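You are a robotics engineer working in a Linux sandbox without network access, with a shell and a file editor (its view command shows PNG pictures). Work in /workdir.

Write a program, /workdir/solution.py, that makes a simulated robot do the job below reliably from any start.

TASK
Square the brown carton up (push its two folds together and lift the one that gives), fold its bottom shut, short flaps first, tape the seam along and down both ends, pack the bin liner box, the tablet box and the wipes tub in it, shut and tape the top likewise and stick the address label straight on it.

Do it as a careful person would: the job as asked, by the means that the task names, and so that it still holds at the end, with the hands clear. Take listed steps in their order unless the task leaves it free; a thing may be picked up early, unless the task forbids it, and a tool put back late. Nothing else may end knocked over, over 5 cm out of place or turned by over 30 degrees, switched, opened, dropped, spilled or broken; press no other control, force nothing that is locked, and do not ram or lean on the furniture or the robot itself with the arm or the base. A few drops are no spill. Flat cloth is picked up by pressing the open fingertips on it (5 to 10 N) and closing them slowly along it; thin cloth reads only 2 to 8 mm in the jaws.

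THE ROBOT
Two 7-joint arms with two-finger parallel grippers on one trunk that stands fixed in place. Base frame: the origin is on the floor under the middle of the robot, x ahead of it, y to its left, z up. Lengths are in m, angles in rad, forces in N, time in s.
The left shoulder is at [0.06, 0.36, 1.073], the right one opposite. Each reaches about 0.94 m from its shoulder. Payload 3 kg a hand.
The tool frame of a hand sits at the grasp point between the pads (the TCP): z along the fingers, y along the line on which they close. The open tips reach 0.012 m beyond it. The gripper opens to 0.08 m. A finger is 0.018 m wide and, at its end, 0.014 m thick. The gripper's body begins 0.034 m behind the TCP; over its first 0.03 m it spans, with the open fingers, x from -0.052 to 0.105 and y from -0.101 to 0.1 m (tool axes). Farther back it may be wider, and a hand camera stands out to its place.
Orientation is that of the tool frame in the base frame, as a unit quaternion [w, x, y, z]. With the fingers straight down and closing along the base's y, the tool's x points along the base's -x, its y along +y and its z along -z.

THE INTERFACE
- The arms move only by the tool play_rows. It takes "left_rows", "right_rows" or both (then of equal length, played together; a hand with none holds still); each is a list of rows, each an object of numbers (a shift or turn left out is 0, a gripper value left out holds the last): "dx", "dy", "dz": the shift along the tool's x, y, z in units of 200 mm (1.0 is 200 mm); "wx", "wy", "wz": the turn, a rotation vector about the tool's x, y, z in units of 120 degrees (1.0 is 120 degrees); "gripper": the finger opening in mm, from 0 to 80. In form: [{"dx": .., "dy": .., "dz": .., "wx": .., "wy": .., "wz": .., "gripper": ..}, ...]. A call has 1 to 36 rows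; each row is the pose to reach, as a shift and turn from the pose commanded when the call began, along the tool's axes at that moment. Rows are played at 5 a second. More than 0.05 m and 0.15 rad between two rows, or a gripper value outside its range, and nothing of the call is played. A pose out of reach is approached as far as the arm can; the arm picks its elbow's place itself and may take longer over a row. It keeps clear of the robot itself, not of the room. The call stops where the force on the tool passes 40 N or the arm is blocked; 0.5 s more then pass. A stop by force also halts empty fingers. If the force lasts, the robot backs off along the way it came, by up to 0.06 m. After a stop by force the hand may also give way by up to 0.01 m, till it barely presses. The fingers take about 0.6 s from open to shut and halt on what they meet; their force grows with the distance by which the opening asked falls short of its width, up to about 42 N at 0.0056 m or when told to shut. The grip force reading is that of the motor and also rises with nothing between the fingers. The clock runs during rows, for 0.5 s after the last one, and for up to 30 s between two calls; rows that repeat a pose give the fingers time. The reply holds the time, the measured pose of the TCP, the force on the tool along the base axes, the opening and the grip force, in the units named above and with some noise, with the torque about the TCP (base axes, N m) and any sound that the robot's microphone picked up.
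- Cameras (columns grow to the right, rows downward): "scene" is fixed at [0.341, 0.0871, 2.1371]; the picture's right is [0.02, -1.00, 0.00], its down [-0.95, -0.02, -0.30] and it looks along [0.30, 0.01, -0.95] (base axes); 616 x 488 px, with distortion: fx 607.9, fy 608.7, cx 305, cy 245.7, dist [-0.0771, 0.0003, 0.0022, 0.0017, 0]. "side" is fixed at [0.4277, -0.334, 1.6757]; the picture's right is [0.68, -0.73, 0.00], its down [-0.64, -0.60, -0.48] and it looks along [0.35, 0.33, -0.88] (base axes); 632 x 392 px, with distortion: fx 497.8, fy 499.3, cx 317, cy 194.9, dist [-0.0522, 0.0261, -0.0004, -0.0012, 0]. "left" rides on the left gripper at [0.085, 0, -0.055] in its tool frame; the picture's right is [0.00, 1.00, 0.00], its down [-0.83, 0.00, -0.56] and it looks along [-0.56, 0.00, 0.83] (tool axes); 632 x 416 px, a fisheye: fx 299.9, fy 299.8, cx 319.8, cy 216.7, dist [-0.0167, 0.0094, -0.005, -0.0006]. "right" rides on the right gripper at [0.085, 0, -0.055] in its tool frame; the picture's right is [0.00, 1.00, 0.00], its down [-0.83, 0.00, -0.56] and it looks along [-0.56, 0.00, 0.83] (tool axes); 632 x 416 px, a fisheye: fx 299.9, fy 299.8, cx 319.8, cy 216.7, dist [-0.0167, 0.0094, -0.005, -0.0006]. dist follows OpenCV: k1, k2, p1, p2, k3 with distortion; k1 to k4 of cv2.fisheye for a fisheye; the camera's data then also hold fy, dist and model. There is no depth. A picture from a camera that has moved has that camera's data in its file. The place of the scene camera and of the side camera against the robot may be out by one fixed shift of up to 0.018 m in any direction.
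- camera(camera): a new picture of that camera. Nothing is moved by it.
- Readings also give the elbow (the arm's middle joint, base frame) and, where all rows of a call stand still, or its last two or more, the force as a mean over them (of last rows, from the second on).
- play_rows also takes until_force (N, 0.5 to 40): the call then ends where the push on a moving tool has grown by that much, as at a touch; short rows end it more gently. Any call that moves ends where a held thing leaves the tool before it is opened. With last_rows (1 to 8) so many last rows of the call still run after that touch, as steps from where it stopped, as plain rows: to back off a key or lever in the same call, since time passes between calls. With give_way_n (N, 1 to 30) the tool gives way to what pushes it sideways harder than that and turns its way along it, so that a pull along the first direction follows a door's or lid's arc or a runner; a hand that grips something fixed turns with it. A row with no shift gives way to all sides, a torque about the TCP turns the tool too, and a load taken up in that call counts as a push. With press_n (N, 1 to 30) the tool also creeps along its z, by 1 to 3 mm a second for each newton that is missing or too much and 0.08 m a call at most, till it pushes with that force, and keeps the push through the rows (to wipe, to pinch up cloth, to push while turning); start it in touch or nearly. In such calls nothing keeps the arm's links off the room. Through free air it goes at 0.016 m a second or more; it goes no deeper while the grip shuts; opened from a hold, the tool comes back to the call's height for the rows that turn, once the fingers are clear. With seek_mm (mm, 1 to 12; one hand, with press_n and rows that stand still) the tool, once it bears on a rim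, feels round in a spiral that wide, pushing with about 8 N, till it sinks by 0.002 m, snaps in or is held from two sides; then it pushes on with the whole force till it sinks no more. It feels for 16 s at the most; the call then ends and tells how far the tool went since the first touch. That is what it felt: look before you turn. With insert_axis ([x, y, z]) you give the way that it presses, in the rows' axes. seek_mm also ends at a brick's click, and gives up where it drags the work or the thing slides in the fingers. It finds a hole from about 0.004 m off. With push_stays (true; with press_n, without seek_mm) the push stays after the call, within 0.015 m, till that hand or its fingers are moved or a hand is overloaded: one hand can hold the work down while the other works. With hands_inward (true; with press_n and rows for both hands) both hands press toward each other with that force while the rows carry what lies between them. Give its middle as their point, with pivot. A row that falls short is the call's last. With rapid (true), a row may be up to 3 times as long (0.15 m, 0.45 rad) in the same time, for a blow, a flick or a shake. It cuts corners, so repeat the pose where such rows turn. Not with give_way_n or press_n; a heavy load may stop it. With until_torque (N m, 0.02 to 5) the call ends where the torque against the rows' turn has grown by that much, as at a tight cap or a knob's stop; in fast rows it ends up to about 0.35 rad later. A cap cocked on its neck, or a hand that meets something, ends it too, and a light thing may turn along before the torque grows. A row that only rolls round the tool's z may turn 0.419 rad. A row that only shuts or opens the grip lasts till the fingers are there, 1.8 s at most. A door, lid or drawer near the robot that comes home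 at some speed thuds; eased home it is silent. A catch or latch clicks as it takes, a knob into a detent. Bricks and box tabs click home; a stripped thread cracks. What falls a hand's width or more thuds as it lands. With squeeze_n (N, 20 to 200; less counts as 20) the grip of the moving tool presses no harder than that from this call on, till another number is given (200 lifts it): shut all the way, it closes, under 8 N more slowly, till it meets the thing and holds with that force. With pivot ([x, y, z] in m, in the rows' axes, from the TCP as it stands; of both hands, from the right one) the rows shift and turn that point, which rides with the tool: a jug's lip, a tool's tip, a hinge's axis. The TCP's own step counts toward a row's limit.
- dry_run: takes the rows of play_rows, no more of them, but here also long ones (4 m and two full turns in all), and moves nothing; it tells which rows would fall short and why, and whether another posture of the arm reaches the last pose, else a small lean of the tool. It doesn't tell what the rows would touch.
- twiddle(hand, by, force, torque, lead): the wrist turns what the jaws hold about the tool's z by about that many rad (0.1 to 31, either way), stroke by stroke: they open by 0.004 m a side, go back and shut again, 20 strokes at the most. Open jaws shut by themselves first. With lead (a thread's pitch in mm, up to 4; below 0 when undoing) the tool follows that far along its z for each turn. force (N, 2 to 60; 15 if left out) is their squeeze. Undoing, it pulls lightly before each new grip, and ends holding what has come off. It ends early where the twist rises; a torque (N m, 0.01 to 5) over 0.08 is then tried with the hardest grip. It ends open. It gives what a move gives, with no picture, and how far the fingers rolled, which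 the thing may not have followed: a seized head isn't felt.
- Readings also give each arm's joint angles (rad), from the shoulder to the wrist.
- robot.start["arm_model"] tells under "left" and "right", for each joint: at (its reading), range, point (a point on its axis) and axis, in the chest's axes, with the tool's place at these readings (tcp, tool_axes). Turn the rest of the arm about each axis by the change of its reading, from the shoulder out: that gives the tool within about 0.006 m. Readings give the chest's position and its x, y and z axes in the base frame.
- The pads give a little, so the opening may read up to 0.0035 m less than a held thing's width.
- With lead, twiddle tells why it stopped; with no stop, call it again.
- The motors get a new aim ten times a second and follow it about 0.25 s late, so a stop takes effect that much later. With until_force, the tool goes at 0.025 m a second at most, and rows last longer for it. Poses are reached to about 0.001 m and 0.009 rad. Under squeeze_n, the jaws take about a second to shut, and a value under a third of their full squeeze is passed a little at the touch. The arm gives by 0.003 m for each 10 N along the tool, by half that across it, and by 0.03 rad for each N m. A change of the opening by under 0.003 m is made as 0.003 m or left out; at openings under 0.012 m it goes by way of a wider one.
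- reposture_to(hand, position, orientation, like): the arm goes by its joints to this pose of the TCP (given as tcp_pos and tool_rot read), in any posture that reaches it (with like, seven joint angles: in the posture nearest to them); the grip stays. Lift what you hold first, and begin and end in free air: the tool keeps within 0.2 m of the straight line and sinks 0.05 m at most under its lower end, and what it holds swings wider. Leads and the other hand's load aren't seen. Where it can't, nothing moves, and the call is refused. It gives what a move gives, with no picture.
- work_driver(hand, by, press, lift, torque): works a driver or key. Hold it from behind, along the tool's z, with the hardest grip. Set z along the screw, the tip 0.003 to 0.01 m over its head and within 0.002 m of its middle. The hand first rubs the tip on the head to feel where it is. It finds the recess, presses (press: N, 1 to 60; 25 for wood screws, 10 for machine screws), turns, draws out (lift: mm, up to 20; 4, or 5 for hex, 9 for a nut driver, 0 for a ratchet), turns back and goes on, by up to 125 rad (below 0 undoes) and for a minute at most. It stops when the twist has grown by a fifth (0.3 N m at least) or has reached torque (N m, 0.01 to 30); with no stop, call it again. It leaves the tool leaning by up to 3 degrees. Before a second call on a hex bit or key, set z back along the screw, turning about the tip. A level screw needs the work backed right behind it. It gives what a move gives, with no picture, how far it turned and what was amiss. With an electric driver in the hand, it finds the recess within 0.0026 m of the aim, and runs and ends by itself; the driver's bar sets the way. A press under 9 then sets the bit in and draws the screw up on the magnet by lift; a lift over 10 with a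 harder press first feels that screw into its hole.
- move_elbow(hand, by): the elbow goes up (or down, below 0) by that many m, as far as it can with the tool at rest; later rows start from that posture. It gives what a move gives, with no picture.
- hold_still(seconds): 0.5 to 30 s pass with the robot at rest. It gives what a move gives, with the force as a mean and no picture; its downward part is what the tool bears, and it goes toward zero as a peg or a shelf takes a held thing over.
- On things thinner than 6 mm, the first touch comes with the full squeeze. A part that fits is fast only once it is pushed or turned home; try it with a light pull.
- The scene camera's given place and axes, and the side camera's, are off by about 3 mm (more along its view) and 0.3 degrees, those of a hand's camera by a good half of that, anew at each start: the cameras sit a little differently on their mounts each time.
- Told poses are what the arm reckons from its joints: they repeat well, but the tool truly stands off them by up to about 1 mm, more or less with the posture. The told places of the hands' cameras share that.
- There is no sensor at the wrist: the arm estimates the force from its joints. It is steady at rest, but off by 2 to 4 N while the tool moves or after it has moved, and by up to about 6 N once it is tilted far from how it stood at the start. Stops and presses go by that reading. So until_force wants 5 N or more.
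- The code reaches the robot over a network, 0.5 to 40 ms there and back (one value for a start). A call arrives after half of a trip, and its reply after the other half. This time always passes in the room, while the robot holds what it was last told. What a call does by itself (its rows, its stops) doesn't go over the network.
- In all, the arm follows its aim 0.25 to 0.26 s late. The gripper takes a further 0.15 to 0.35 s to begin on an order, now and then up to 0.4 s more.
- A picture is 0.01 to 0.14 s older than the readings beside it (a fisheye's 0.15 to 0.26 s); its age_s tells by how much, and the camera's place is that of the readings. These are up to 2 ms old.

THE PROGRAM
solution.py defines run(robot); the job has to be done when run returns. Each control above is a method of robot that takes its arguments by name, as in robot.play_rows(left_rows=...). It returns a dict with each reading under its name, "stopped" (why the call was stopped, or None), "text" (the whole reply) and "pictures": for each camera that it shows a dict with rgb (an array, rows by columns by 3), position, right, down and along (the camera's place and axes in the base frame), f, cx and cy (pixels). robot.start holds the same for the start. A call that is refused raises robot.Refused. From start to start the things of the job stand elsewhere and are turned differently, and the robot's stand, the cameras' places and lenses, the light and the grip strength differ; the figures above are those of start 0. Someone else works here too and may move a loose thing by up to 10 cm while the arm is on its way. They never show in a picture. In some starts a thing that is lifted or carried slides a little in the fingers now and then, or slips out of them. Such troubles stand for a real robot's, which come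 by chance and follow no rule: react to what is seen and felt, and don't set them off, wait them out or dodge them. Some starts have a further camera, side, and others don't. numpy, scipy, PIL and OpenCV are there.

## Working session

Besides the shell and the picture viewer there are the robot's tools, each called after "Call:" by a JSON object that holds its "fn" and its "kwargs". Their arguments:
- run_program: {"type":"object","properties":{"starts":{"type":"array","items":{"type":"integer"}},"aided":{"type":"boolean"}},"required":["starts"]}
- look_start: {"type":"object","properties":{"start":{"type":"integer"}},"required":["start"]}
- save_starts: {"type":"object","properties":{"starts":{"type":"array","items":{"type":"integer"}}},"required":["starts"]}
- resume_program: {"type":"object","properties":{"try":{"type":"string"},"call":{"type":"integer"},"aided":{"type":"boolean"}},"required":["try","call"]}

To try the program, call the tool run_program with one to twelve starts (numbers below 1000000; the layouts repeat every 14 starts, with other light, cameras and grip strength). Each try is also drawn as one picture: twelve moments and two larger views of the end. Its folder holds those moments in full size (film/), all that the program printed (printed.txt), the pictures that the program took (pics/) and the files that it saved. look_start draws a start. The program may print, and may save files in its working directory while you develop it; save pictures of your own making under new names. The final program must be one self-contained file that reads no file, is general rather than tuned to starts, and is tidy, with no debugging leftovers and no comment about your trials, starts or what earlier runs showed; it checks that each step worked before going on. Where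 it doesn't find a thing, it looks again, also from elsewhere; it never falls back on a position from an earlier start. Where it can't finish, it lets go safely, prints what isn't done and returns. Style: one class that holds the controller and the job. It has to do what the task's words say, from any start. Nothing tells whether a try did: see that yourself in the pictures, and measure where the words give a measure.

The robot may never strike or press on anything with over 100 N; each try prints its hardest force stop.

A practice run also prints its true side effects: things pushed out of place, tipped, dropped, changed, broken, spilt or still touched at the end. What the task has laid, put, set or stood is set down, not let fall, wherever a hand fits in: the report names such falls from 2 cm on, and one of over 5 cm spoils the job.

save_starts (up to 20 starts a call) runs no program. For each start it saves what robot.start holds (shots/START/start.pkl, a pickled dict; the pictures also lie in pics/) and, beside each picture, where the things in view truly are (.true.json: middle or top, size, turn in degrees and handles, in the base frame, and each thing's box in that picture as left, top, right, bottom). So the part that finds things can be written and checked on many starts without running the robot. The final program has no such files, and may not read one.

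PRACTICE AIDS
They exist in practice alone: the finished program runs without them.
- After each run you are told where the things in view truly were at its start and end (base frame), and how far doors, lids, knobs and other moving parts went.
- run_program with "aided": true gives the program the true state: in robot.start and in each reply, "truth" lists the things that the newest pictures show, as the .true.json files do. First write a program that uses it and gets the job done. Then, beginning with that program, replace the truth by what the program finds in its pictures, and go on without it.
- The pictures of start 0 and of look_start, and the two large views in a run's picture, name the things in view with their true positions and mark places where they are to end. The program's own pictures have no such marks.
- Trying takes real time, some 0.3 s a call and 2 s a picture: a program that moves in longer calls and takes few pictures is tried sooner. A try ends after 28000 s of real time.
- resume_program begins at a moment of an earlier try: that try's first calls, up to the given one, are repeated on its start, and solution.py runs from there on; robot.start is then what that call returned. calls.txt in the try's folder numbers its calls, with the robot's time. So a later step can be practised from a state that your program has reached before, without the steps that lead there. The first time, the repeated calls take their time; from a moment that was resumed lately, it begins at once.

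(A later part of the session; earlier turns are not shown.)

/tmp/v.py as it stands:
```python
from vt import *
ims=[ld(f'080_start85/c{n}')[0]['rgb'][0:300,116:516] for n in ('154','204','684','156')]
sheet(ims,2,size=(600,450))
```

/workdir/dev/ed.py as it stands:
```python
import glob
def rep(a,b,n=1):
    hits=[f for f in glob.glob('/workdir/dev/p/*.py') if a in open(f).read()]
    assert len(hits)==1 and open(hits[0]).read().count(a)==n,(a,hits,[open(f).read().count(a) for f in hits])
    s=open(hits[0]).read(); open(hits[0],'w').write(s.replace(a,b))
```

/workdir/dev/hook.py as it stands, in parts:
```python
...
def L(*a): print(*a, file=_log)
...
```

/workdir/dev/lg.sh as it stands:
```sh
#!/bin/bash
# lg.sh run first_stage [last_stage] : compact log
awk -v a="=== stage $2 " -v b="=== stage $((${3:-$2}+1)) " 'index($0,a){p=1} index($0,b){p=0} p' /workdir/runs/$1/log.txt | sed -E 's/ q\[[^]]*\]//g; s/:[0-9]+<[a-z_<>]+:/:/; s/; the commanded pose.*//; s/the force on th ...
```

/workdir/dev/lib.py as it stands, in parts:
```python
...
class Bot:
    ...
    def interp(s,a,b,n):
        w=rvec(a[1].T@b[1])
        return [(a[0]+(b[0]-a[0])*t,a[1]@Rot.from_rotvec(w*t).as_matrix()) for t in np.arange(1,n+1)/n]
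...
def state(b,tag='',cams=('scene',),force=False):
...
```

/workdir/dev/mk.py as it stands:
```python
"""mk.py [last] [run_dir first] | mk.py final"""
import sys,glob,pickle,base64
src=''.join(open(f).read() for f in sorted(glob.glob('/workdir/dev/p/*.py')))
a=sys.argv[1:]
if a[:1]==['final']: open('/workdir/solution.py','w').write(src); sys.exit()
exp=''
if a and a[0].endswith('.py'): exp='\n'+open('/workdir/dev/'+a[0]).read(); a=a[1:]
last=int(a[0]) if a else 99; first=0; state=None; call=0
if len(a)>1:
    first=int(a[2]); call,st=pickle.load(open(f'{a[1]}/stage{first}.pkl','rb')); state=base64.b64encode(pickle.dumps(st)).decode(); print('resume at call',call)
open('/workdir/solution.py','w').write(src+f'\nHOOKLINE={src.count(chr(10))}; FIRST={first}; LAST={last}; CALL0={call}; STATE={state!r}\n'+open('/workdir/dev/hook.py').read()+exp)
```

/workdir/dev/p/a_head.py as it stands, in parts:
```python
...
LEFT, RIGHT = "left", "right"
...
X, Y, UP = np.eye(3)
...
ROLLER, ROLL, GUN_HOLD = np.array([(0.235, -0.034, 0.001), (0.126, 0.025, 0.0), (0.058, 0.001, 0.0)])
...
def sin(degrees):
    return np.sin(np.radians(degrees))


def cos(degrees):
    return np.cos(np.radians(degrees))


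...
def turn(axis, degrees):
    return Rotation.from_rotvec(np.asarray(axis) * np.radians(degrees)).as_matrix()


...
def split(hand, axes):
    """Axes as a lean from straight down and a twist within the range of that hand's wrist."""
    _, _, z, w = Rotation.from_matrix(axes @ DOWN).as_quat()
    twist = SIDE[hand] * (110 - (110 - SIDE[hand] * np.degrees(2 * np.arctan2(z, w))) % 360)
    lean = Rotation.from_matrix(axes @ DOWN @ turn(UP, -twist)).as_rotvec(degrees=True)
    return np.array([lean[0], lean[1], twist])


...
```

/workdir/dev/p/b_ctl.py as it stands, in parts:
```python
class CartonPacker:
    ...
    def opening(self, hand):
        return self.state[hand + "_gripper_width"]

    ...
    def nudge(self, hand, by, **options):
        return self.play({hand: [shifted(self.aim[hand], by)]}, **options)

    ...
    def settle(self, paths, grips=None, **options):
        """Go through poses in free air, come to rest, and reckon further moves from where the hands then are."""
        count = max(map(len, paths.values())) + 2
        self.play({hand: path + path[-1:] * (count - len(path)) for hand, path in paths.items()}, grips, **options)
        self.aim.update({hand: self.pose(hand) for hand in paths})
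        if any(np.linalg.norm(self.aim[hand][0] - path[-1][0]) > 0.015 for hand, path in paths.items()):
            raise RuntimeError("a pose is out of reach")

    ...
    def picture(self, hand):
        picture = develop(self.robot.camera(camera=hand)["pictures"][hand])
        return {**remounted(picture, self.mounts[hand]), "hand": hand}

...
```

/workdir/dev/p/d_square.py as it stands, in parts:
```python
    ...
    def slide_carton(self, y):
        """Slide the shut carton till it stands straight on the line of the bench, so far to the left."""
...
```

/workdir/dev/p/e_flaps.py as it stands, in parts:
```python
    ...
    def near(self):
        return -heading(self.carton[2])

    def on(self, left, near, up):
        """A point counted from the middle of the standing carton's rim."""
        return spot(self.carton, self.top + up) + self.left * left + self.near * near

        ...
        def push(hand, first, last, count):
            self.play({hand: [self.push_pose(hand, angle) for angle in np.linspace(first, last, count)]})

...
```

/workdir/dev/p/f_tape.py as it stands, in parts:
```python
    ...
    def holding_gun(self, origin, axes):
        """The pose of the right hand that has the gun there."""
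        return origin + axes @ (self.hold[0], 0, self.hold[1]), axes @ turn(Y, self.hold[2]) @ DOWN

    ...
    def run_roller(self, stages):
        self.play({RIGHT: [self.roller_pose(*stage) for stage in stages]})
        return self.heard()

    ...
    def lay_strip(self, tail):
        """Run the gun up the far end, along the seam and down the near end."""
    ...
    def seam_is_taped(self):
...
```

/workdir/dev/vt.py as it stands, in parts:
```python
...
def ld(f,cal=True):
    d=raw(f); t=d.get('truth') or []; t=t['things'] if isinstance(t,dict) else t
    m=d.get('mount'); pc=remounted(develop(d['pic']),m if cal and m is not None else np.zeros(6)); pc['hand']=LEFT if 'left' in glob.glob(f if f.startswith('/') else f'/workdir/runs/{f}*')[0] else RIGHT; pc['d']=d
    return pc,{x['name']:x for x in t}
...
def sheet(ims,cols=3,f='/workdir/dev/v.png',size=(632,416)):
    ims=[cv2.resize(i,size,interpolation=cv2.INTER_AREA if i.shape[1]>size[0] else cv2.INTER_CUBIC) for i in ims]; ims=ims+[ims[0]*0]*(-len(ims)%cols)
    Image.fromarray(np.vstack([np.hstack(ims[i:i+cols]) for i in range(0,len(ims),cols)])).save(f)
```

View /workdir/dev/v.png

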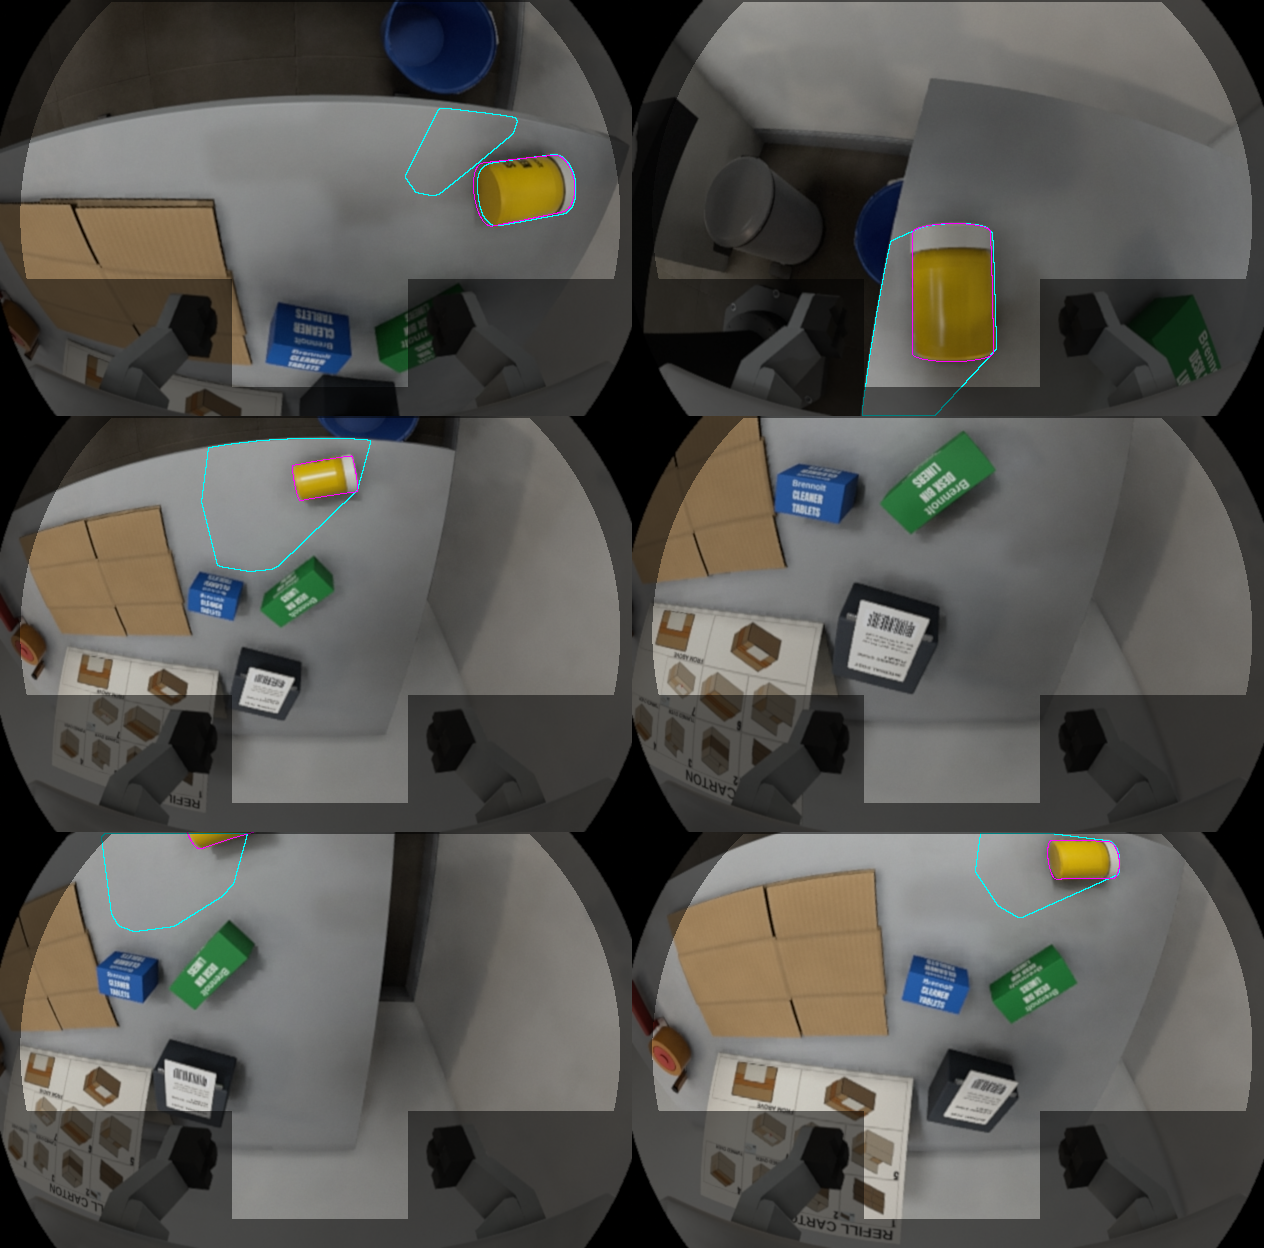

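```bash
cd /workdir/dev; cp /tmp/v.py v_tmp.py; python3 v_tmp.py
```

```text
(no output)
```

View /workdir/dev/v.png

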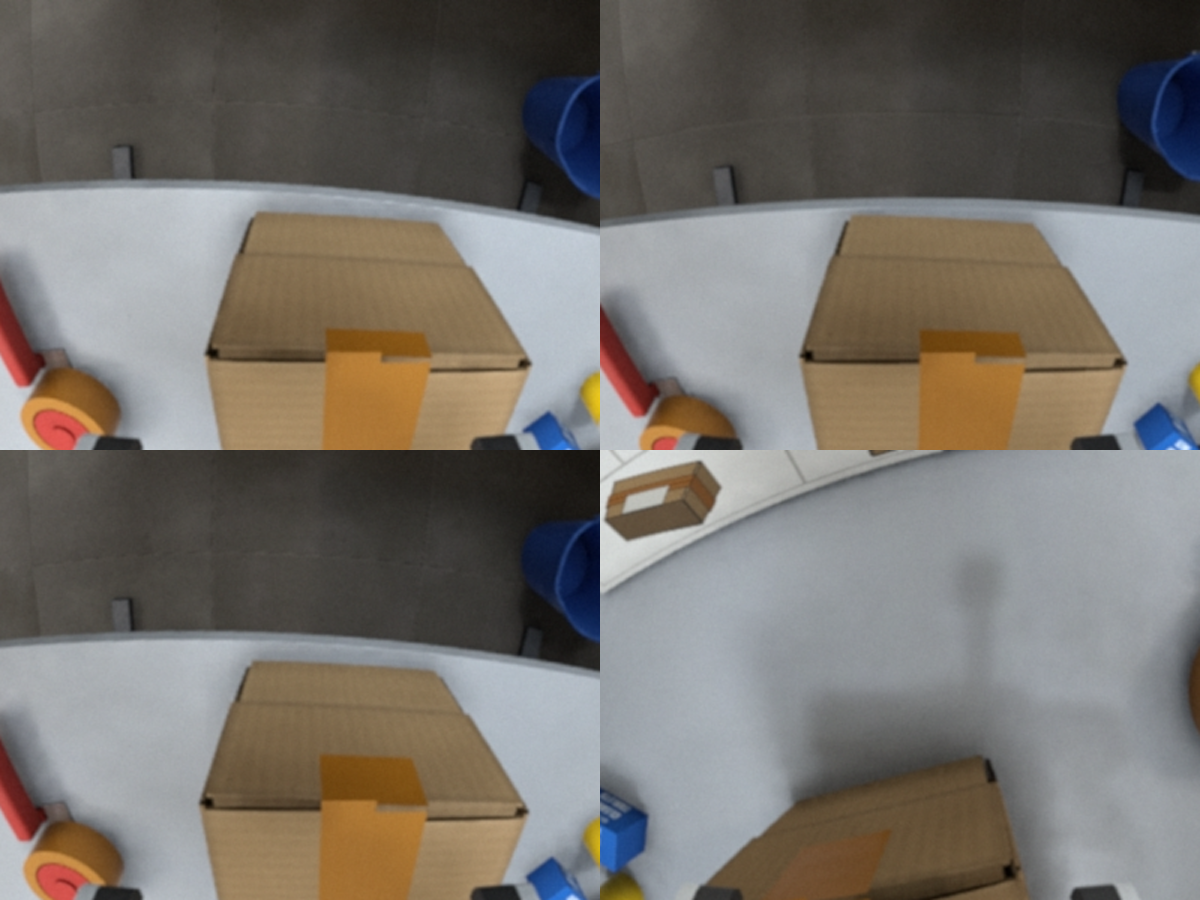

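```bash
cd /workdir/dev; cat > st_near.sh <<'EOF'
#!/bin/bash
# st_near.sh run : near-wall readings of each strip
grep -E "run_roller:[0-9]+<lay_strip|HOLD|TAPED|heard|=== stage (8|15) " /workdir/runs/$1/log.txt | sed -E 's/ q\[[^]]*\]//g; s/ T\[[^]]*\]//; s/run_roller:[0-9]+<lay_strip:[0-9]+//; s/<[a-z_<>]+:[0-9]+//g' | awk '/HOLD/{n=0; printf "\n%s %s %s %s", $2,$3,$4,""; next} /\|r/{n++; if(n>=4){s=$0; sub(/^[0-9]+ t[0-9]+ +/,"",s); gsub(/ w0.0 g[0-9]+/,"",s); printf " %s", s}; next} /heard/{if(n>=5){sub(/.*heard:/,""); printf "%s", $0}; next} /TAPED/{if(!t)printf " %s %s",$2,$4; t=1; next} {t=0} ' | cut -c1-260
EOF
chmod +x st_near.sh; ./st_near.sh 080_start85 | sed -E 's/\|l //g; s/\|r //g'
```

```text
[58.0 -1.0 0.8]  [648 -32 943] F[8.7 2.6 14.6] [369 -82 952] F[-11.3 0.8 -3.5] w21.8 g38 T[0.10 0.59 0.35] [647 -32 943] F[7.5 2.8 14.3] [451 -83 1025] F[-5.8 0.7 -6.0] w22.1 g38 T[0.03 0.70 -0.13] snap False 0.41
[57.2 -1.9 1.2]  [648 -32 944] F[-1.1 2.2 13.7] [376 -101 955] F[0.1 1.0 5.5] w24.8 g38 T[0.14 -1.36 0.30] [648 -32 944] F[-1.0 2.3 14.0] [455 -96 1043] F[-1.9 1.0 10.0] w29.8 g38 T[-0.13 -1.89 0.00] rip, rip rip, snap
[58.0 -2.2 1.0]  [649 -33 944] F[4.0 4.6 15.8] [367 -81 954] F[-9.4 1.1 -2.5] w21.8 g38 T[-0.06 0.49 -0.08] [649 -33 944] F[4.4 3.3 15.6] [450 -83 1027] F[-4.7 0.7 -5.8] w21.8 g38 T[0.06 0.74 -0.22] snap
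[57.3 -2.4 1.0]  [648 -34 944] F[-4.2 3.8 15.6] [375 -97 954] F[-1.1 0.4 4.4] w25.0 g38 T[0.16 -1.41 -0.01] [648 -34 944] F[-1.7 5.1 13.1] [454 -93 1041] F[-2.5 0.2 10.9] w30.0 g38 T[0.14 -2.14 -0.12] rip rip, snap
[57.2 -2.2 1.4]  [646 -35 944] F[-3.7 4.1 14.1] [372 -82 956] F[-0.5 0.3 4.5] w24.8 g38 T[0.01 -1.61 -0.08] [646 -36 944] F[-1.9 2.5 13.7] [452 -83 1043] F[-1.6 1.5 9.3] w30.0 g38 T[0.05 -1.85 -0.04] rip, snap
[58.0 -2.1 1.1]  [631 -34 944] F[4.8 3.8 13.2] [352 -92 956] F[-8.9 -0.1 -2.2] w21.8 g38 T[0.04 0.38 0.05] [630 -34 944] F[2.9 3.3 13.2] [434 -92 1028] F[-3.9 1.3 -6.3] w21.8 g38 T[-0.06 0.65 -0.17] snap False 0.43
[58.0 -1.4 0.8]  [634 -33 944] F[7.5 5.3 13.2] [359 -103 954] F[-12.1 -0.2 -2.2] w21.8 g38 T[-0.05 0.69 -0.14] [633 -33 944] F[6.9 5.3 14.0] [441 -99 1027] F[-6.4 -0.5 -3.2] w22.1 g38 T[-0.20 0.71 -0.22] snap
[58.0 -1.9 1.1]  [648 -33 944] F[5.1 3.2 12.7] [367 -82 954] F[-9.8 0.2 -2.2] w21.8 g38 T[-0.07 0.47 -0.02] [647 -32 944] F[3.2 3.4 13.1] [449 -83 1028] F[-3.7 -1.1 -4.8] w21.8 g38 T[0.18 0.45 -0.13] snap False 0.43
[58.0 -1.9 1.3]  [652 -32 944] F[5.4 3.8 12.9] [374 -97 953] F[-8.5 0.9 -1.8] w21.8 g38 T[-0.10 0.51 -0.02] [651 -33 944] F[4.7 4.1 13.5] [456 -94 1027] F[-6.6 -1.1 -3.9] w21.8 g38 T[0.19 0.71 0.01] snap
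[57.3 -1.7 1.2]  [644 -35 944] F[-5.1 3.8 17.8] [370 -83 955] F[-1.5 0.0 5.7] w25.0 g38 T[0.06 -1.42 -0.04] [644 -35 944] F[-3.9 3.7 17.1] [450 -84 1042] F[-2.6 -0.2 12.4] w29.8 g38 T[-0.04 -2.37 -0.53] rip, rip rip, snap
[58.0 -1.9 0.8]  [625 -34 944] F[0.6 4.4 13.5] [348 -90 953] F[-7.8 0.0 -3.2] w21.8 g38 T[0.06 0.36 0.18] [625 -34 944] F[1.5 3.7 12.8] [430 -88 1025] F[-4.8 -0.9 -3.5] w21.8 g38 T[0.08 0.49 -0.13] snap
[57.9 -2.0 1.3]  [628 -34 944] F[-0.5 3.2 12.8] [360 -108 954] F[-0.9 0.1 4.8] w25.0 g38 T[0.04 -1.14 0.06] [628 -34 944] F[-0.3 3.2 12.5] [439 -102 1042] F[-3.1 0.6 14.2] w29.6 g38 T[0.09 -2.30 -0.34] rip, snap
[58.0 -2.4 1.0]  [648 -33 943] F[3.7 2.5 13.1] [368 -84 953] F[-9.3 1.2 -3.5] w21.8 g38 T[0.13 0.52 0.09] [648 -33 943] F[4.6 3.2 13.7] [450 -85 1026] F[-5.1 0.6 -6.6] w22.1 g38 T[0.17 0.77 -0.13] snap True 0.59
[58.0 -1.6 1.0]  [646 -35 870] F[5.6 3.5 12.4] [364 -86 880] F[-12.7 0.0 -2.4] w21.8 g38 T[0.10 0.79 0.14] [646 -35 870] F[4.9 3.8 12.5] [447 -87 965] F[-7.6 -0.2 -3.4] w22.1 g38 T[-0.09 0.82 -0.27] rip, snap, rip, snap, rip, snap True 0.57
```

```bash
cd /workdir/dev
cat > e1.py <<'EOF'
from ed import rep
rep('''            self.nudge(RIGHT, UP * 0.03)

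    def find_gun''', '''            self.settle({RIGHT: [hanging]})

    def find_gun''')
EOF
python3 e1.py; for s in 79 81 82 88; do ./st_near.sh 080_start$s | sed -E 's/\|l //g; s/\|r //g; s/ T\[[^]]*\]//g' | cut -c1-215; done
```

```text
[58.0 -0.4 0.3]  [656 -0 944] F[4.8 -1.5 8.6] [377 -58 952] F[-12.9 -2.1 -3.1] w21.8 g32 [656 -0 944] F[4.2 -1.2 8.6] [459 -56 1025] F[-7.6 -2.1 -4.4] w22.0 g32 rip, snap True 0.58
[58.0 -0.3 0.4]  [645 -0 869] F[5.4 0.4 7.2] [364 -58 880] F[-13.0 -1.7 -3.9] w21.8 g32 [645 -0 869] F[3.4 0.9 7.8] [448 -58 965] F[-7.6 -2.4 -4.9] w22.1 g33 rip, snap, rip, snap, rip, snap True 0.55

[56.7 -0.9 1.2]  [648 -25 944] F[5.8 -0.5 13.3] [365 -85 954] F[-13.7 -1.1 -3.0] w22.0 g36 [648 -25 944] F[5.3 -0.6 13.4] [449 -84 1027] F[-11.2 -1.7 -1.8] w22.1 g36 snap True 0.61
[57.2 -0.3 0.9]  [644 -24 869] F[4.1 0.3 10.9] [365 -86 878] F[-12.0 1.3 -2.6] w22.0 g36 [644 -24 869] F[3.9 0.5 11.3] [447 -84 964] F[-8.3 -0.4 -4.5] w22.0 g36 rip, snap, rip, snap, rip, snap True 0.60

[58.0 0.1 0.3]  [657 -6 944] F[8.2 -1.9 15.3] [377 -60 953] F[-9.6 0.9 -3.7] w22.0 g39 [657 -6 944] F[7.9 -1.8 15.5] [460 -61 1026] F[-5.2 0.0 -5.0] w22.0 g39 rip, snap True 0.59
[58.0 0.2 0.9]  [643 -6 870] F[4.8 -2.1 12.2] [363 -59 880] F[-9.3 1.0 -2.2] w22.0 g39 [642 -6 870] F[3.9 -2.0 12.4] [446 -60 965] F[-3.8 0.3 -3.6] w22.0 g39 rip, snap True 0.57

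[54.9 -0.4 1.3]  [651 7 944] F[6.5 1.6 12.3] [366 -41 956] F[-16.0 -4.6 4.5] w24.0 g43 [653 9 944] F[0.6 1.8 3.9] [445 -43 1048] F[0.7 -6.9 -5.6] w22.1 g44 snap
[58.0 -0.4 1.4]  [648 8 944] F[5.7 -0.2 10.9] [367 -47 955] F[-7.0 -5.3 -3.4] w21.8 g43 [648 7 944] F[4.2 1.0 12.3] [449 -48 1027] F[-3.0 -4.5 -5.6] w21.8 g43 rip, snap True 0.59
[58.0 -1.5 1.7]  [643 17 869] F[8.0 1.6 13.1] [363 -42 880] F[-8.6 -2.8 -4.6] w21.8 g43 [643 18 869] F[6.8 2.2 13.3] [445 -41 964] F[-4.3 -4.9 -5.3] w21.8 g43 rip, snap, rip, snap, rip, snap, rip, snap True 0
```

```bash
cd /workdir/dev
cat > x_near.py <<'EOF'
def experiment(job):
    orig = job.run_roller
    def look():
        job.picture(RIGHT)
        t = job.state.get('truth') or []
    def rr(stages):
        if stages[0][0] == 0.12:
            look(); out = orig(stages[:5]); look()
            return out + orig(stages[5:])
        return orig(stages)
    job.run_roller = rr
    job.slide_carton(job.bench)
    job.lay_strip(0.055)
    L('RESULT', job.seam_is_taped())
EOF
python3 mk.py x_near.py 8 ../runs/080_start85 8
```

```text
resume at call 114
```

Call:
{"fn": "resume_program", "kwargs": {"try": "080_start85", "call": 114, "aided": true}}

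```text
start 85: the program ran to its end; ended at 396 s after 43 calls; force stops 0; side effects: none; picture: runs/081_start85/film.png
truly, at the start (base frame, m): brown carton middle [0.74, 0.025, 0.752], turned -90.0 degrees; bin liner box middle [0.655, 0.329, 0.772], turned 119.0 degrees; brown carton inside top [0.695, 0.025, 0.828], turned -90.0 degrees; tablet box middle [0.798, 0.194, 0.775], turned -126.0 degrees; wipes tub middle [0.719, 0.227, 0.785], turned 177.0 degrees; address label middle [0.875, 0.31, 0.825], turned -90.0 degrees; brown carton back bottom flap middle [0.651, -0.125, 0.761], turned to 0.0 degrees (shut 90.0, open 0.0); brown carton right bottom flap middle [0.655, -0.16, 0.754], turned to -0.0 degrees (shut 90.0, open 0.0); brown carton back wall middle [0.74, -0.125, 0.761], turned to 178.0 degrees (shut 90.0, open 0.0); brown carton right wall middle [0.74, -0.161, 0.754], turned to 2.0 degrees (shut 90.0, open 0.0); brown carton front bottom flap middle [0.651, 0.025, 0.752], turned to 0.0 degrees (shut 90.0, open 0.0); brown carton left bottom flap middle [0.655, 0.06, 0.758], turned to 0.0 degrees (shut 90.0, open 0.0); brown carton left wall middle [0.74, 0.06, 0.758], turned to 2.0 degrees (shut 90.0, open 0.0); brown carton back top flap middle [0.829, -0.125, 0.761], turned to 0.0 degrees (shut 90.0, open 0.0); brown carton right top flap middle [0.825, -0.16, 0.754], turned to -0.0 degrees (shut 90.0, open 0.0); red tape gun middle [0.749, -0.386, 0.779], turned 10.0 degrees
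truly, at the end (base frame, m): brown carton middle [0.668, -0.164, 0.876], turned 4.0 degrees; bin liner box middle [0.655, 0.329, 0.772], turned 119.0 degrees; brown carton inside top [0.663, -0.088, 0.921], turned 4.0 degrees; tablet box middle [0.798, 0.194, 0.775], turned -126.0 degrees; wipes tub middle [0.719, 0.227, 0.785], turned 177.0 degrees; address label middle [0.875, 0.31, 0.825], turned -90.0 degrees; brown carton front bottom flap middle [0.665, -0.126, 0.927], turned to 90.2 degrees (shut 90.0, open 0.0); brown carton back wall middle [0.664, -0.011, 0.876], turned to 92.5 degrees (shut 90.0, open 0.0); brown carton back bottom flap middle [0.667, -0.049, 0.927], turned to 90.2 degrees (shut 90.0, open 0.0); brown carton left bottom flap middle [0.593, -0.094, 0.923], turned to 89.9 degrees (shut 90.0, open 0.0); brown carton right bottom flap middle [0.739, -0.081, 0.923], turned to 89.9 degrees (shut 90.0, open 0.0); brown carton back top flap middle [0.664, -0.011, 0.788], turned to 0.1 degrees (shut 90.0, open 0.0); brown carton left wall middle [0.554, -0.095, 0.876], turned to 87.5 degrees (shut 90.0, open 0.0); brown carton right wall middle [0.778, -0.08, 0.876], turned to 87.5 degrees (shut 90.0, open 0.0); brown carton front top flap middle [0.668, -0.163, 0.788], turned to 1.5 degrees (shut 90.0, open 0.0); brown carton left top flap middle [0.554, -0.095, 0.792], turned to -0.0 degrees (shut 90.0, open 0.0)
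truly, parts that move: brown carton back bottom flap turns from 90 (shut) to 0 (open) degrees: 0 at the start, -74.1 to 90.3 on the way, 90.2 at the end; brown carton right bottom flap turns from 90 (shut) to 0 (open) degrees: -0 at the start, -0 to 107.8 on the way, 89.9 at the end; brown carton back wall turns from 90 (shut) to 0 (open) degrees: 178 at the start, 45.7 to 178 on the way, 92.5 at the end; brown carton right wall turns from 90 (shut) to 0 (open) degrees: 2 at the start, 2 to 134.3 on the way, 87.5 at the end; brown carton front bottom flap turns from 90 (shut) to 0 (open) degrees: 0 at the start, -73.7 to 90.3 on the way, 90.2 at the end; brown carton left bottom flap turns from 90 (shut) to 0 (open) degrees: 0 at the start, -0.5 to 106.4 on the way, 89.9 at the end; brown carton left wall turns from 90 (shut) to 0 (open) degrees: 2 at the start, 2 to 134.3 on the way, 87.5 at the end; brown carton back top flap turns from 90 (shut) to 0 (open) degrees: 0 at the start, -2.5 to 7.8 on the way, 0.1 at the end
The carton is packed, taped and labelled.
```

```bash
cd /workdir/dev; ./lg.sh 081_start85 8 | sed -E "s/ T\[[^]]*\]//" | grep -E "run_roller|heard|TAPED|RESULT|FIT|TRUE|HOLD" | cut -c1-140 | tail -22; grep " pic " ../runs/081_start85/log.txt | tail -6 | cut -c1-40
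```

```text
132 pic right check_hold:1135<lay_strip:
141 pic right lay_strip:1300
143 pic right lay_strip:1300
150 pic right gun_has_moved:1225<put_gun
154 pic right seam_is_taped:1317
156 pic right seam_is_taped:1318
```

```bash
cd /workdir/dev; grep -E "^1(3[4-9]|4[0-4]) |heard|TAPED|RESULT|FIT|TRUE|HOLD" ../runs/081_start85/log.txt | sed -E "s/ T\[[^]]*\]//; s/ q\[[^]]*\]//g; s/<[a-z_<>]+:[0-9]+//g" | cut -c1-135 | head -26; cat > v_tmp.py <<'EOF'
from vt import *
ims=[ld(f'081_start85/c{n}')[0]['rgb'] for n in ('141','143')]
sheet(ims,2,size=(560,370))
for n in ('141','143'):
    pc,t=ld(f'081_start85/c{n}'); print({k:(v['centre'],v['yaw'],v['tilt'],v.get('handles'),v['foot_top_z']) for k,v in t.items() if 'gun' in k or 'left wall' in k})
EOF
python3 v_tmp.py
```

```text
   FIT ('[658.9 -90.6]', '[0.7 -2.7 53.6 53.0 90.0 90.0]') sc 0.85
   TRUE front [0.658, -0.166, 0.876] yaw 1.0 tilt 90 inside [0.657, -0.089, 0.921] bB=52.8 fB=51.4 lB=88.6 rB=88.7 bT=2.0 bW=92.2 lW=87
   FIT ('[663.9 -86.3]', '[0.0 -4.0 90.0 90.0 90.0 90.0]') sc 0.87
   TRUE front [0.658, -0.165, 0.876] yaw 1.0 tilt 90 inside [0.657, -0.088, 0.921] bB=90.2 fB=90.1 lB=89.9 rB=89.9 bT=1.4 fT=1.1 bW=92.
   HOLD [58.0 -1.3 1.0] sc 0.98
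     >> heard: rip, rip, rip
134 t342 run_roller:1254  |l [567 -93 941] F[-1.0 0.2 9.0] w33.6 g0 |r [764 -83 1118] F[2.5 0.0 1.6] w21.8 g38 T[0.36 -0.09 0.01]
     >> heard: rip
135 t343 lay_strip:1291  |l [567 -92 965] F[2.1 -0.5 -1.7] w33.8 g0
136 t347 lay_strip:1292  |l [643 -32 953] F[-1.7 1.6 1.7] w0.0 g30
137 t349 lay_strip:1293  |l [644 -33 944] F[-2.4 3.9 11.9] w0.0 g29
138 t353 run_roller:1254  |l [644 -32 943] F[-2.8 4.5 12.2] w0.0 g29 |r [608 -84 1118] F[1.6 1.7 3.1] w21.8 g37 T[0.50 0.06 0.00]
     >> heard: rip, rip, rip
139 t356 run_roller:1254  |l [644 -33 943] F[-5.6 5.8 13.4] w0.0 g30 |r [438 -83 1067] F[0.6 -0.4 1.1] w21.8 g38 T[0.14 -0.72 0.04]
140 t360 run_roller:1254  |l [648 -31 944] F[3.9 3.1 12.7] w0.0 g30 |r [368 -82 953] F[-9.5 -0.6 -2.9] w21.8 g38 T[0.05 0.46 0.11]
     >> heard: rip, rip
141 pic right lay_strip:1300
142 t361 run_roller:1254  |l [648 -31 944] F[3.6 3.2 12.7] w0.0 g29 |r [368 -82 923] F[-10.3 -0.3 -2.9] w21.8 g38 T[0.02 0.49 0.03]
143 pic right lay_strip:1300
144 t364 run_roller:1254  |l [647 -31 944] F[2.6 3.3 12.5] w0.0 g29 |r [450 -83 1026] F[-5.8 0.8 -5.8] w21.8 g38 T[0.08 0.74 -0.01]
     >> heard: snap
   TAPED False [0.29 0.31 0.32 0.32]
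RESULT FalseTraceback (most recent call last):
  File "/workdir/dev/v_tmp.py", line 5, in <module>
    pc,t=ld(f'081_start85/c{n}'); print({k:(v['centre'],v['yaw'],v['tilt'],v.get('handles'),v['foot_top_z']) for k,v in t.items() if 'gun' in k or 'left wall' in k})
                                                        ~^^^^^^^
KeyError: 'yaw'
```

View /workdir/dev/v.png

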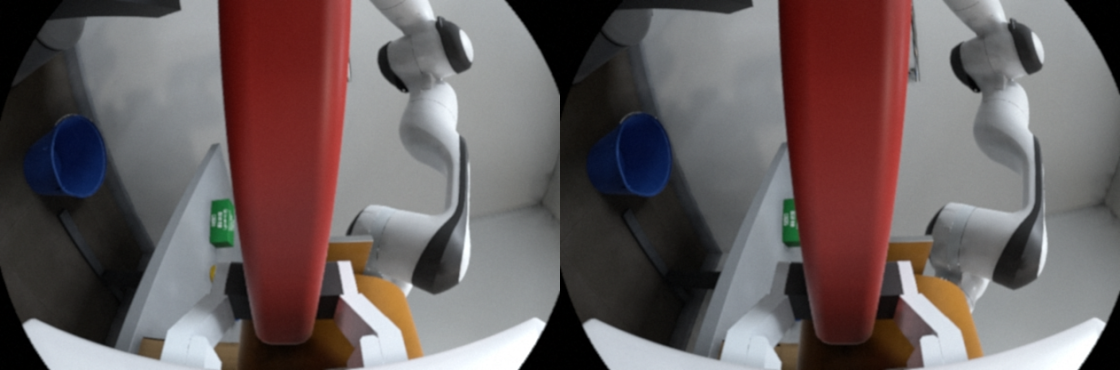

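```bash
cd /workdir/dev
cat > st_fit.py <<'EOF'
import re,glob,numpy as np
np.set_printoptions(precision=1,suppress=True,linewidth=170)
rows={8:[],15:[]}
for f in sorted(glob.glob('/workdir/runs/07[1-9]_start*/log.txt')+glob.glob('/workdir/runs/08[0-9]_start*/log.txt')):
    st=0; fits=[]; fit=None; hold=False
    for l in open(f):
        if l.startswith('==='): st=int(l.split()[2]); fits=[]
        if st not in rows: continue
        if 'hold_flaps_shut' in l: hold=True
        m=re.search(r"FIT \('\[([^\]]*)\]', '\[([^\]]*)\]",l)
        if m: fit=[float(x) for x in (m[1]+' '+m[2]).split()][:4]
        m=re.search(r"TRUE front \[([^\]]*)\] yaw (\S+) .*inside \[([^\]]*)\].* bW=(\S+)",l)
        if m and fit:
            c=[float(x)*1000 for x in m[3].split(',')]; yaw=(float(m[2])+90)%180-90; bw=float(m[4])
            tr=np.array([c[0],c[1],yaw,(90-bw)])
            fits.append((np.array(fit),tr)); fit=None
            if hold and len(fits)>1: rows[st].append(np.r_[fits[-2][0]-fits[-2][1],fits[-1][0]-fits[-1][1],fits[-1][1]-fits[-2][1],fits[-2][0]-fits[-1][1]])
            hold=False
for st,r in rows.items():
    r=np.array(r); print(st,len(r),' first-err | second-err | moved | first-vs-later')
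    for n,g in (('mean',np.mean),('std',np.std),('min',np.min),('max',np.max)): print(n.ljust(5),*[g(r,0)[i:i+4] for i in (0,4,8,12)])
EOF
python3 st_fit.py
```

```text
8 71  first-err | second-err | moved | first-vs-later
mean  [ 0.3 -0.5  0.3 -0.6] [ 3.9  2.2 -0.2 -1.3] [ 0.1 -0.4 -0.   0.1] [ 0.2 -0.1  0.3 -0.7]
std   [1.8 0.8 0.3 0.4] [1.9 0.7 0.5 0.5] [0.3 1.3 0.3 0.1] [1.9 1.3 0.3 0.4]
min   [-4.8 -2.8 -0.4 -1.5] [-0.6  0.4 -1.9 -2.5] [-1.  -3.  -1.  -0.2] [-4.8 -4.5 -0.4 -1.5]
max   [3.8 1.3 1.2 0.4] [ 7.8  4.   1.6 -0.2] [1.  5.  1.  0.7] [3.8 1.8 1.2 0.3]
15 55  first-err | second-err | moved | first-vs-later
mean  [-1.8 -0.   0.2  1.3] [1.3 1.6 0.4 1.3] [-0.1  0.3 -0.1  0. ] [-1.8 -0.4  0.3  1.3]
std   [1.1 0.7 0.3 1.1] [1.3 0.7 0.5 1.2] [0.3 0.8 0.4 0. ] [1.1 0.8 0.4 1.1]
min   [-4.2 -1.2 -0.5 -0.6] [-1.5  0.3 -0.5 -0.6] [-1. -1. -1.  0.] [-4.2 -2.4 -0.5 -0.6]
max   [1.5 2.1 0.9 4.1] [4.4 3.3 1.8 4.3] [1.  3.  1.  0.1] [1.5 1.1 1.4 4.1]
```

```bash
cd /workdir/dev; cat > st_lat.py <<'EOF'
import re,glob,sys,numpy as np
np.set_printoptions(precision=1,suppress=True,linewidth=170)
rows={8:[],15:[]}
for f in sorted(sum([glob.glob(f'/workdir/runs/{p}_start*/log.txt') for p in sys.argv[1:]],[])):
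    st=0; fit=None; hold=False; used=None; laid=False; last=None
    for l in open(f):
        if l.startswith('==='): st=int(l.split()[2])
        if st not in rows: continue
        if 'hold_flaps_shut' in l: hold=True; laid=False
        if 'TROUBLE' in l: used=None
        if 'put_gun_back' in l: laid=True
        m=re.search(r"FIT \('\[([^\]]*)\]', '\[([^\]]*)\]",l)
        if m: fit=[float(x) for x in (m[1]+' '+m[2]).split()][:4]
        m=re.search(r"TRUE front \[([^\]]*)\] yaw (\S+) .*inside \[([^\]]*)\].* bW=(\S+)",l)
        if m and fit:
            c=[float(x)*1000 for x in m[3].split(',')]; yaw=(float(m[2])+90)%180-90
            if hold: used=(fit,c,yaw); hold=False
            elif used and laid:
                u=used[0]; near=lambda x,y,a: np.array([x-113*np.cos(np.radians(a)),y-113*np.sin(np.radians(a))])
                d=near(c[0],c[1],yaw)-near(*u[:3]); last=[d[1],c[0]-used[1][0],yaw-used[2],u[0]-used[1][0],np.nan,int(f.split('start')[1].split('/')[0])]; rows[st].append(last); used=None
            fit=None
        if 'TAPED' in l and last: last[4]='True' in l; last=None
for st,r in rows.items():
    r=np.array(r,float); print(st,len(r),'lateral, moved x, turned, fit x err')
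    if not len(r): continue
    for n,g in (('mean',np.mean),('std',np.std),('min',np.min),('max',np.max)): print(n.ljust(5),g(r,0)[:4])
    print(' bad',r[r[:,4]==0][:,[0,5]].tolist() and [(round(a),int(b)) for a,b in r[r[:,4]==0][:,[0,5]].tolist()],' worst good',np.sort(r[r[:,4]==1][:,0])[:8])
EOF
python3 st_lat.py '07[1-9]' '08[0-9]'
```

```text
8 53 lateral, moved x, turned, fit x err
mean  [-5.9  3.8  2.4  3.9]
std   [1.9 5.7 0.8 2. ]
min   [-10.9 -20.    1.   -0.6]
max   [-1.9  9.   5.   7.8]
 bad [(-5, 3), (-7, 85), (-11, 85), (-8, 85), (-8, 85), (-9, 85), (-8, 85), (-5, 85), (-10, 85)]  worst good [-9.4 -8.6 -8.3 -7.5 -7.3 -7.2 -7.2 -6.8]
15 44 lateral, moved x, turned, fit x err
mean  [-1.5  4.1  1.   1.3]
std   [1.  1.2 0.7 1.4]
min   [-4.1  1.   0.  -1.5]
max   [0.7 7.  3.  4.4]
 bad []  worst good [-4.1 -3.3 -3.1 -3.1 -2.9 -2.9 -2.8 -2.7]
```

```bash
cd /workdir/dev
cat > e1.py <<'EOF'
from ed import rep
rep('''        """The pose that has the gun's roller there, with the handle leaning towards the robot."""
        axes = turn(self.left, -lean) @ np.column_stack([-UP, -self.near, -self.left])
        return self.holding_gun(self.on(0, near, up) - axes @ ROLLER, axes)
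''', '''        """The pose that has the gun's roller there, with the handle leaning towards the robot.

        The roller keeps a little to the right, the more so at the near end, which yields that way under its push.
        """
        axes = turn(self.left, -lean) @ np.column_stack([-UP, -self.near, -self.left])
        return self.holding_gun(self.on(np.interp(lean, (8, 55), (-0.002, -0.0045)), near, up) - axes @ ROLLER, axes)
''')
rep('''        corner = [(0.105, 0.01, 55), (0.11, 0.012, 55), (0.117, 0.017, 58), (0.126, 0.015, 64), (0.131, 0.007, 71),
                  (0.132, -0.002, 78), (0.13, -0.007, 84), (0.125, -0.007, 84)]
''', '''        corner = [(0.105, 0.01, 55), (0.11, 0.012, 55), (0.118, 0.017, 58), (0.128, 0.015, 64), (0.133, 0.007, 71),
                  (0.134, -0.002, 78), (0.131, -0.007, 84), (0.125, -0.007, 84)]
''')
rep('''        end = np.clip(10 * (self.opening(RIGHT) - 0.0221), 0, 0.012) - tail
''', '''        sag = 0.004 + np.clip(10 * (self.opening(RIGHT) - 0.0221), 0, 0.008)
''')
rep('''        cut = self.run_roller([(0.12, up, 84) for up in np.linspace(-0.028, end, 5)]
                              + [(0.12, end, lean) for lean in (77, 70, 63, 56, 50, 46, 46, 42, 42, 42)])
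''', '''        cut = self.run_roller([(0.12, up, 84) for up in np.linspace(-0.028, sag - tail, 5)]
                              + [(0.12, sag - tail, lean) for lean in (77, 70, 63, 56, 50, 46, 46, 42, 42, 42)])
''')
EOF
python3 e1.py; python3 mk.py 15 ../runs/080_start85 8
```

```text
resume at call 114
```

Call:
{"fn": "resume_program", "kwargs": {"try": "080_start85", "call": 114, "aided": true}}

```text
start 85: the program ran to its end; ended at 731 s after 177 calls; force stops 0; side effects: none; picture: runs/082_start85/film.png
truly, at the start (base frame, m): brown carton middle [0.74, 0.025, 0.752], turned -90.0 degrees; bin liner box middle [0.655, 0.329, 0.772], turned 119.0 degrees; brown carton inside top [0.695, 0.025, 0.828], turned -90.0 degrees; tablet box middle [0.798, 0.194, 0.775], turned -126.0 degrees; wipes tub middle [0.719, 0.227, 0.785], turned 177.0 degrees; address label middle [0.875, 0.31, 0.825], turned -90.0 degrees; brown carton back bottom flap middle [0.651, -0.125, 0.761], turned to 0.0 degrees (shut 90.0, open 0.0); brown carton right bottom flap middle [0.655, -0.16, 0.754], turned to -0.0 degrees (shut 90.0, open 0.0); brown carton back wall middle [0.74, -0.125, 0.761], turned to 178.0 degrees (shut 90.0, open 0.0); brown carton right wall middle [0.74, -0.161, 0.754], turned to 2.0 degrees (shut 90.0, open 0.0); brown carton front bottom flap middle [0.651, 0.025, 0.752], turned to 0.0 degrees (shut 90.0, open 0.0); brown carton left bottom flap middle [0.655, 0.06, 0.758], turned to 0.0 degrees (shut 90.0, open 0.0); brown carton left wall middle [0.74, 0.06, 0.758], turned to 2.0 degrees (shut 90.0, open 0.0); brown carton back top flap middle [0.829, -0.125, 0.761], turned to 0.0 degrees (shut 90.0, open 0.0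); brown carton right top flap middle [0.825, -0.16, 0.754], turned to -0.0 degrees (shut 90.0, open 0.0); red tape gun middle [0.749, -0.386, 0.779], turned 10.0 degrees
truly, at the end (base frame, m): brown carton middle [0.662, -0.17, 0.802], turned -180.0 degrees; brown carton inside top [0.662, -0.093, 0.758], turned -180.0 degrees; tablet box middle [0.669, -0.123, 0.778], turned -91.0 degrees; address label middle [0.875, 0.31, 0.825], turned -90.0 degrees; brown carton back top flap middle [0.656, -0.046, 0.876], turned to 52.9 degrees (shut 90.0, open 0.0); brown carton front top flap middle [0.662, -0.139, 0.877], turned to 52.0 degrees (shut 90.0, open 0.0); brown carton back wall middle [0.656, -0.016, 0.802], turned to 92.4 degrees (shut 90.0, open 0.0); brown carton right top flap middle [0.585, -0.091, 0.85], turned to 88.7 degrees (shut 90.0, open 0.0); brown carton left top flap middle [0.733, -0.094, 0.85], turned to 88.7 degrees (shut 90.0, open 0.0); red tape gun middle [0.751, -0.384, 0.779], turned 11.0 degrees; brown carton right wall middle [0.547, -0.093, 0.802], turned to 87.6 degrees (shut 90.0, open 0.0); brown carton left wall middle [0.771, -0.092, 0.802], turned to 87.6 degrees (shut 90.0, open 0.0); brown carton front bottom flap middle [0.662, -0.131, 0.752], turned to 90.0 degrees (shut 90.0, open 0.0); brown carton left bottom flap middle [0.733, -0.094, 0.755], turned to 89.7 degrees (shut 90.0, open 0.0); label feeder middle [0.901, 0.31, 0.787], turned -90.0 degrees
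truly, parts that move: brown carton back bottom flap turns from 90 (shut) to 0 (open) degrees: 0 at the start, 0 to 90.3 on the way, 90 at the end; brown carton right bottom flap turns from 90 (shut) to 0 (open) degrees: -0 at the start, -0 to 90 on the way, 89.7 at the end; brown carton back wall turns from 90 (shut) to 0 (open) degrees: 178 at the start, 92.2 to 178 on the way, 92.4 at the end; brown carton right wall turns from 90 (shut) to 0 (open) degrees: 2 at the start, 2 to 87.8 on the way, 87.6 at the end; brown carton front bottom flap turns from 90 (shut) to 0 (open) degrees: 0 at the start, 0 to 90.3 on the way, 90 at the end; brown carton left bottom flap turns from 90 (shut) to 0 (open) degrees: 0 at the start, 0 to 90 on the way, 89.7 at the end; brown carton left wall turns from 90 (shut) to 0 (open) degrees: 2 at the start, 2 to 87.8 on the way, 87.6 at the end; brown carton back top flap turns from 90 (shut) to 0 (open) degrees: 0 at the start, -74.6 to 90.3 on the way, 52.9 at the end
The carton is packed, taped and labelled.
```

```bash
cd /workdir/dev; ./st_near.sh 082_start85 | sed -E 's/\|l //g; s/\|r //g; s/ T\[[^]]*\]//g' | cut -c1-215; python3 st_lat.py 082 | grep -E "mean|^8|^15"; grep -E "TAPED" ../runs/082_start85/log.txt; grep "pic right seam" ../runs/082_start85/log.txt | cut -c1-12
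```

```text
[58.0 -1.3 1.4]  [648 -32 943] F[6.7 4.6 15.0] [367 -92 954] F[-9.7 0.4 -3.0] w21.8 g38 [648 -32 943] F[6.5 3.6 15.5] [449 -91 1031] F[-4.8 1.5 -5.6] w21.8 g38 rip, snap True 0.60
8 1 lateral, moved x, turned, fit x err
mean  [-8.5  5.   3.   6.9]
15 0 lateral, moved x, turned, fit x err
   TAPED True [0.29 0.60 0.65 0.32]
   TAPED True [0.41 0.74 0.75 0.42]
   TAPED True [0.33 0.45 0.42 0.31]
154 pic righ
156 pic righ
```

```bash
cd /workdir/dev
ls ../runs/082_start85/stage*; python3 mk.py 16 ../runs/082_start85 15 || tail -1 ../runs/082_start85/calls.txt | cut -c1-80
```

```text
../runs/082_start85/stage10.pkl
../runs/082_start85/stage11.pkl
../runs/082_start85/stage12.pkl
../runs/082_start85/stage13.pkl
../runs/082_start85/stage14.pkl
../runs/082_start85/stage8.pkl
../runs/082_start85/stage9.pkl
291 730.5 s cameraTraceback (most recent call last):
  File "/workdir/dev/mk.py", line 10, in <module>
    first=int(a[2]); call,st=pickle.load(open(f'{a[1]}/stage{first}.pkl','rb')); state=base64.b64encode(pickle.dumps(st)).decode(); print('resume at call',call)
                                         ~~~~^^^^^^^^^^^^^^^^^^^^^^^^^^^^^^^^^
FileNotFoundError: [Errno 2] No such file or directory: '../runs/082_start85/stage15.pkl'
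```

```bash
cd /workdir/dev; python3 mk.py 16 ../runs/082_start85 14; grep "=== stage 14" ../runs/082_start85/log.txt
```

```text
resume at call 274
=== stage 14 folding the long top flaps after call 274
```

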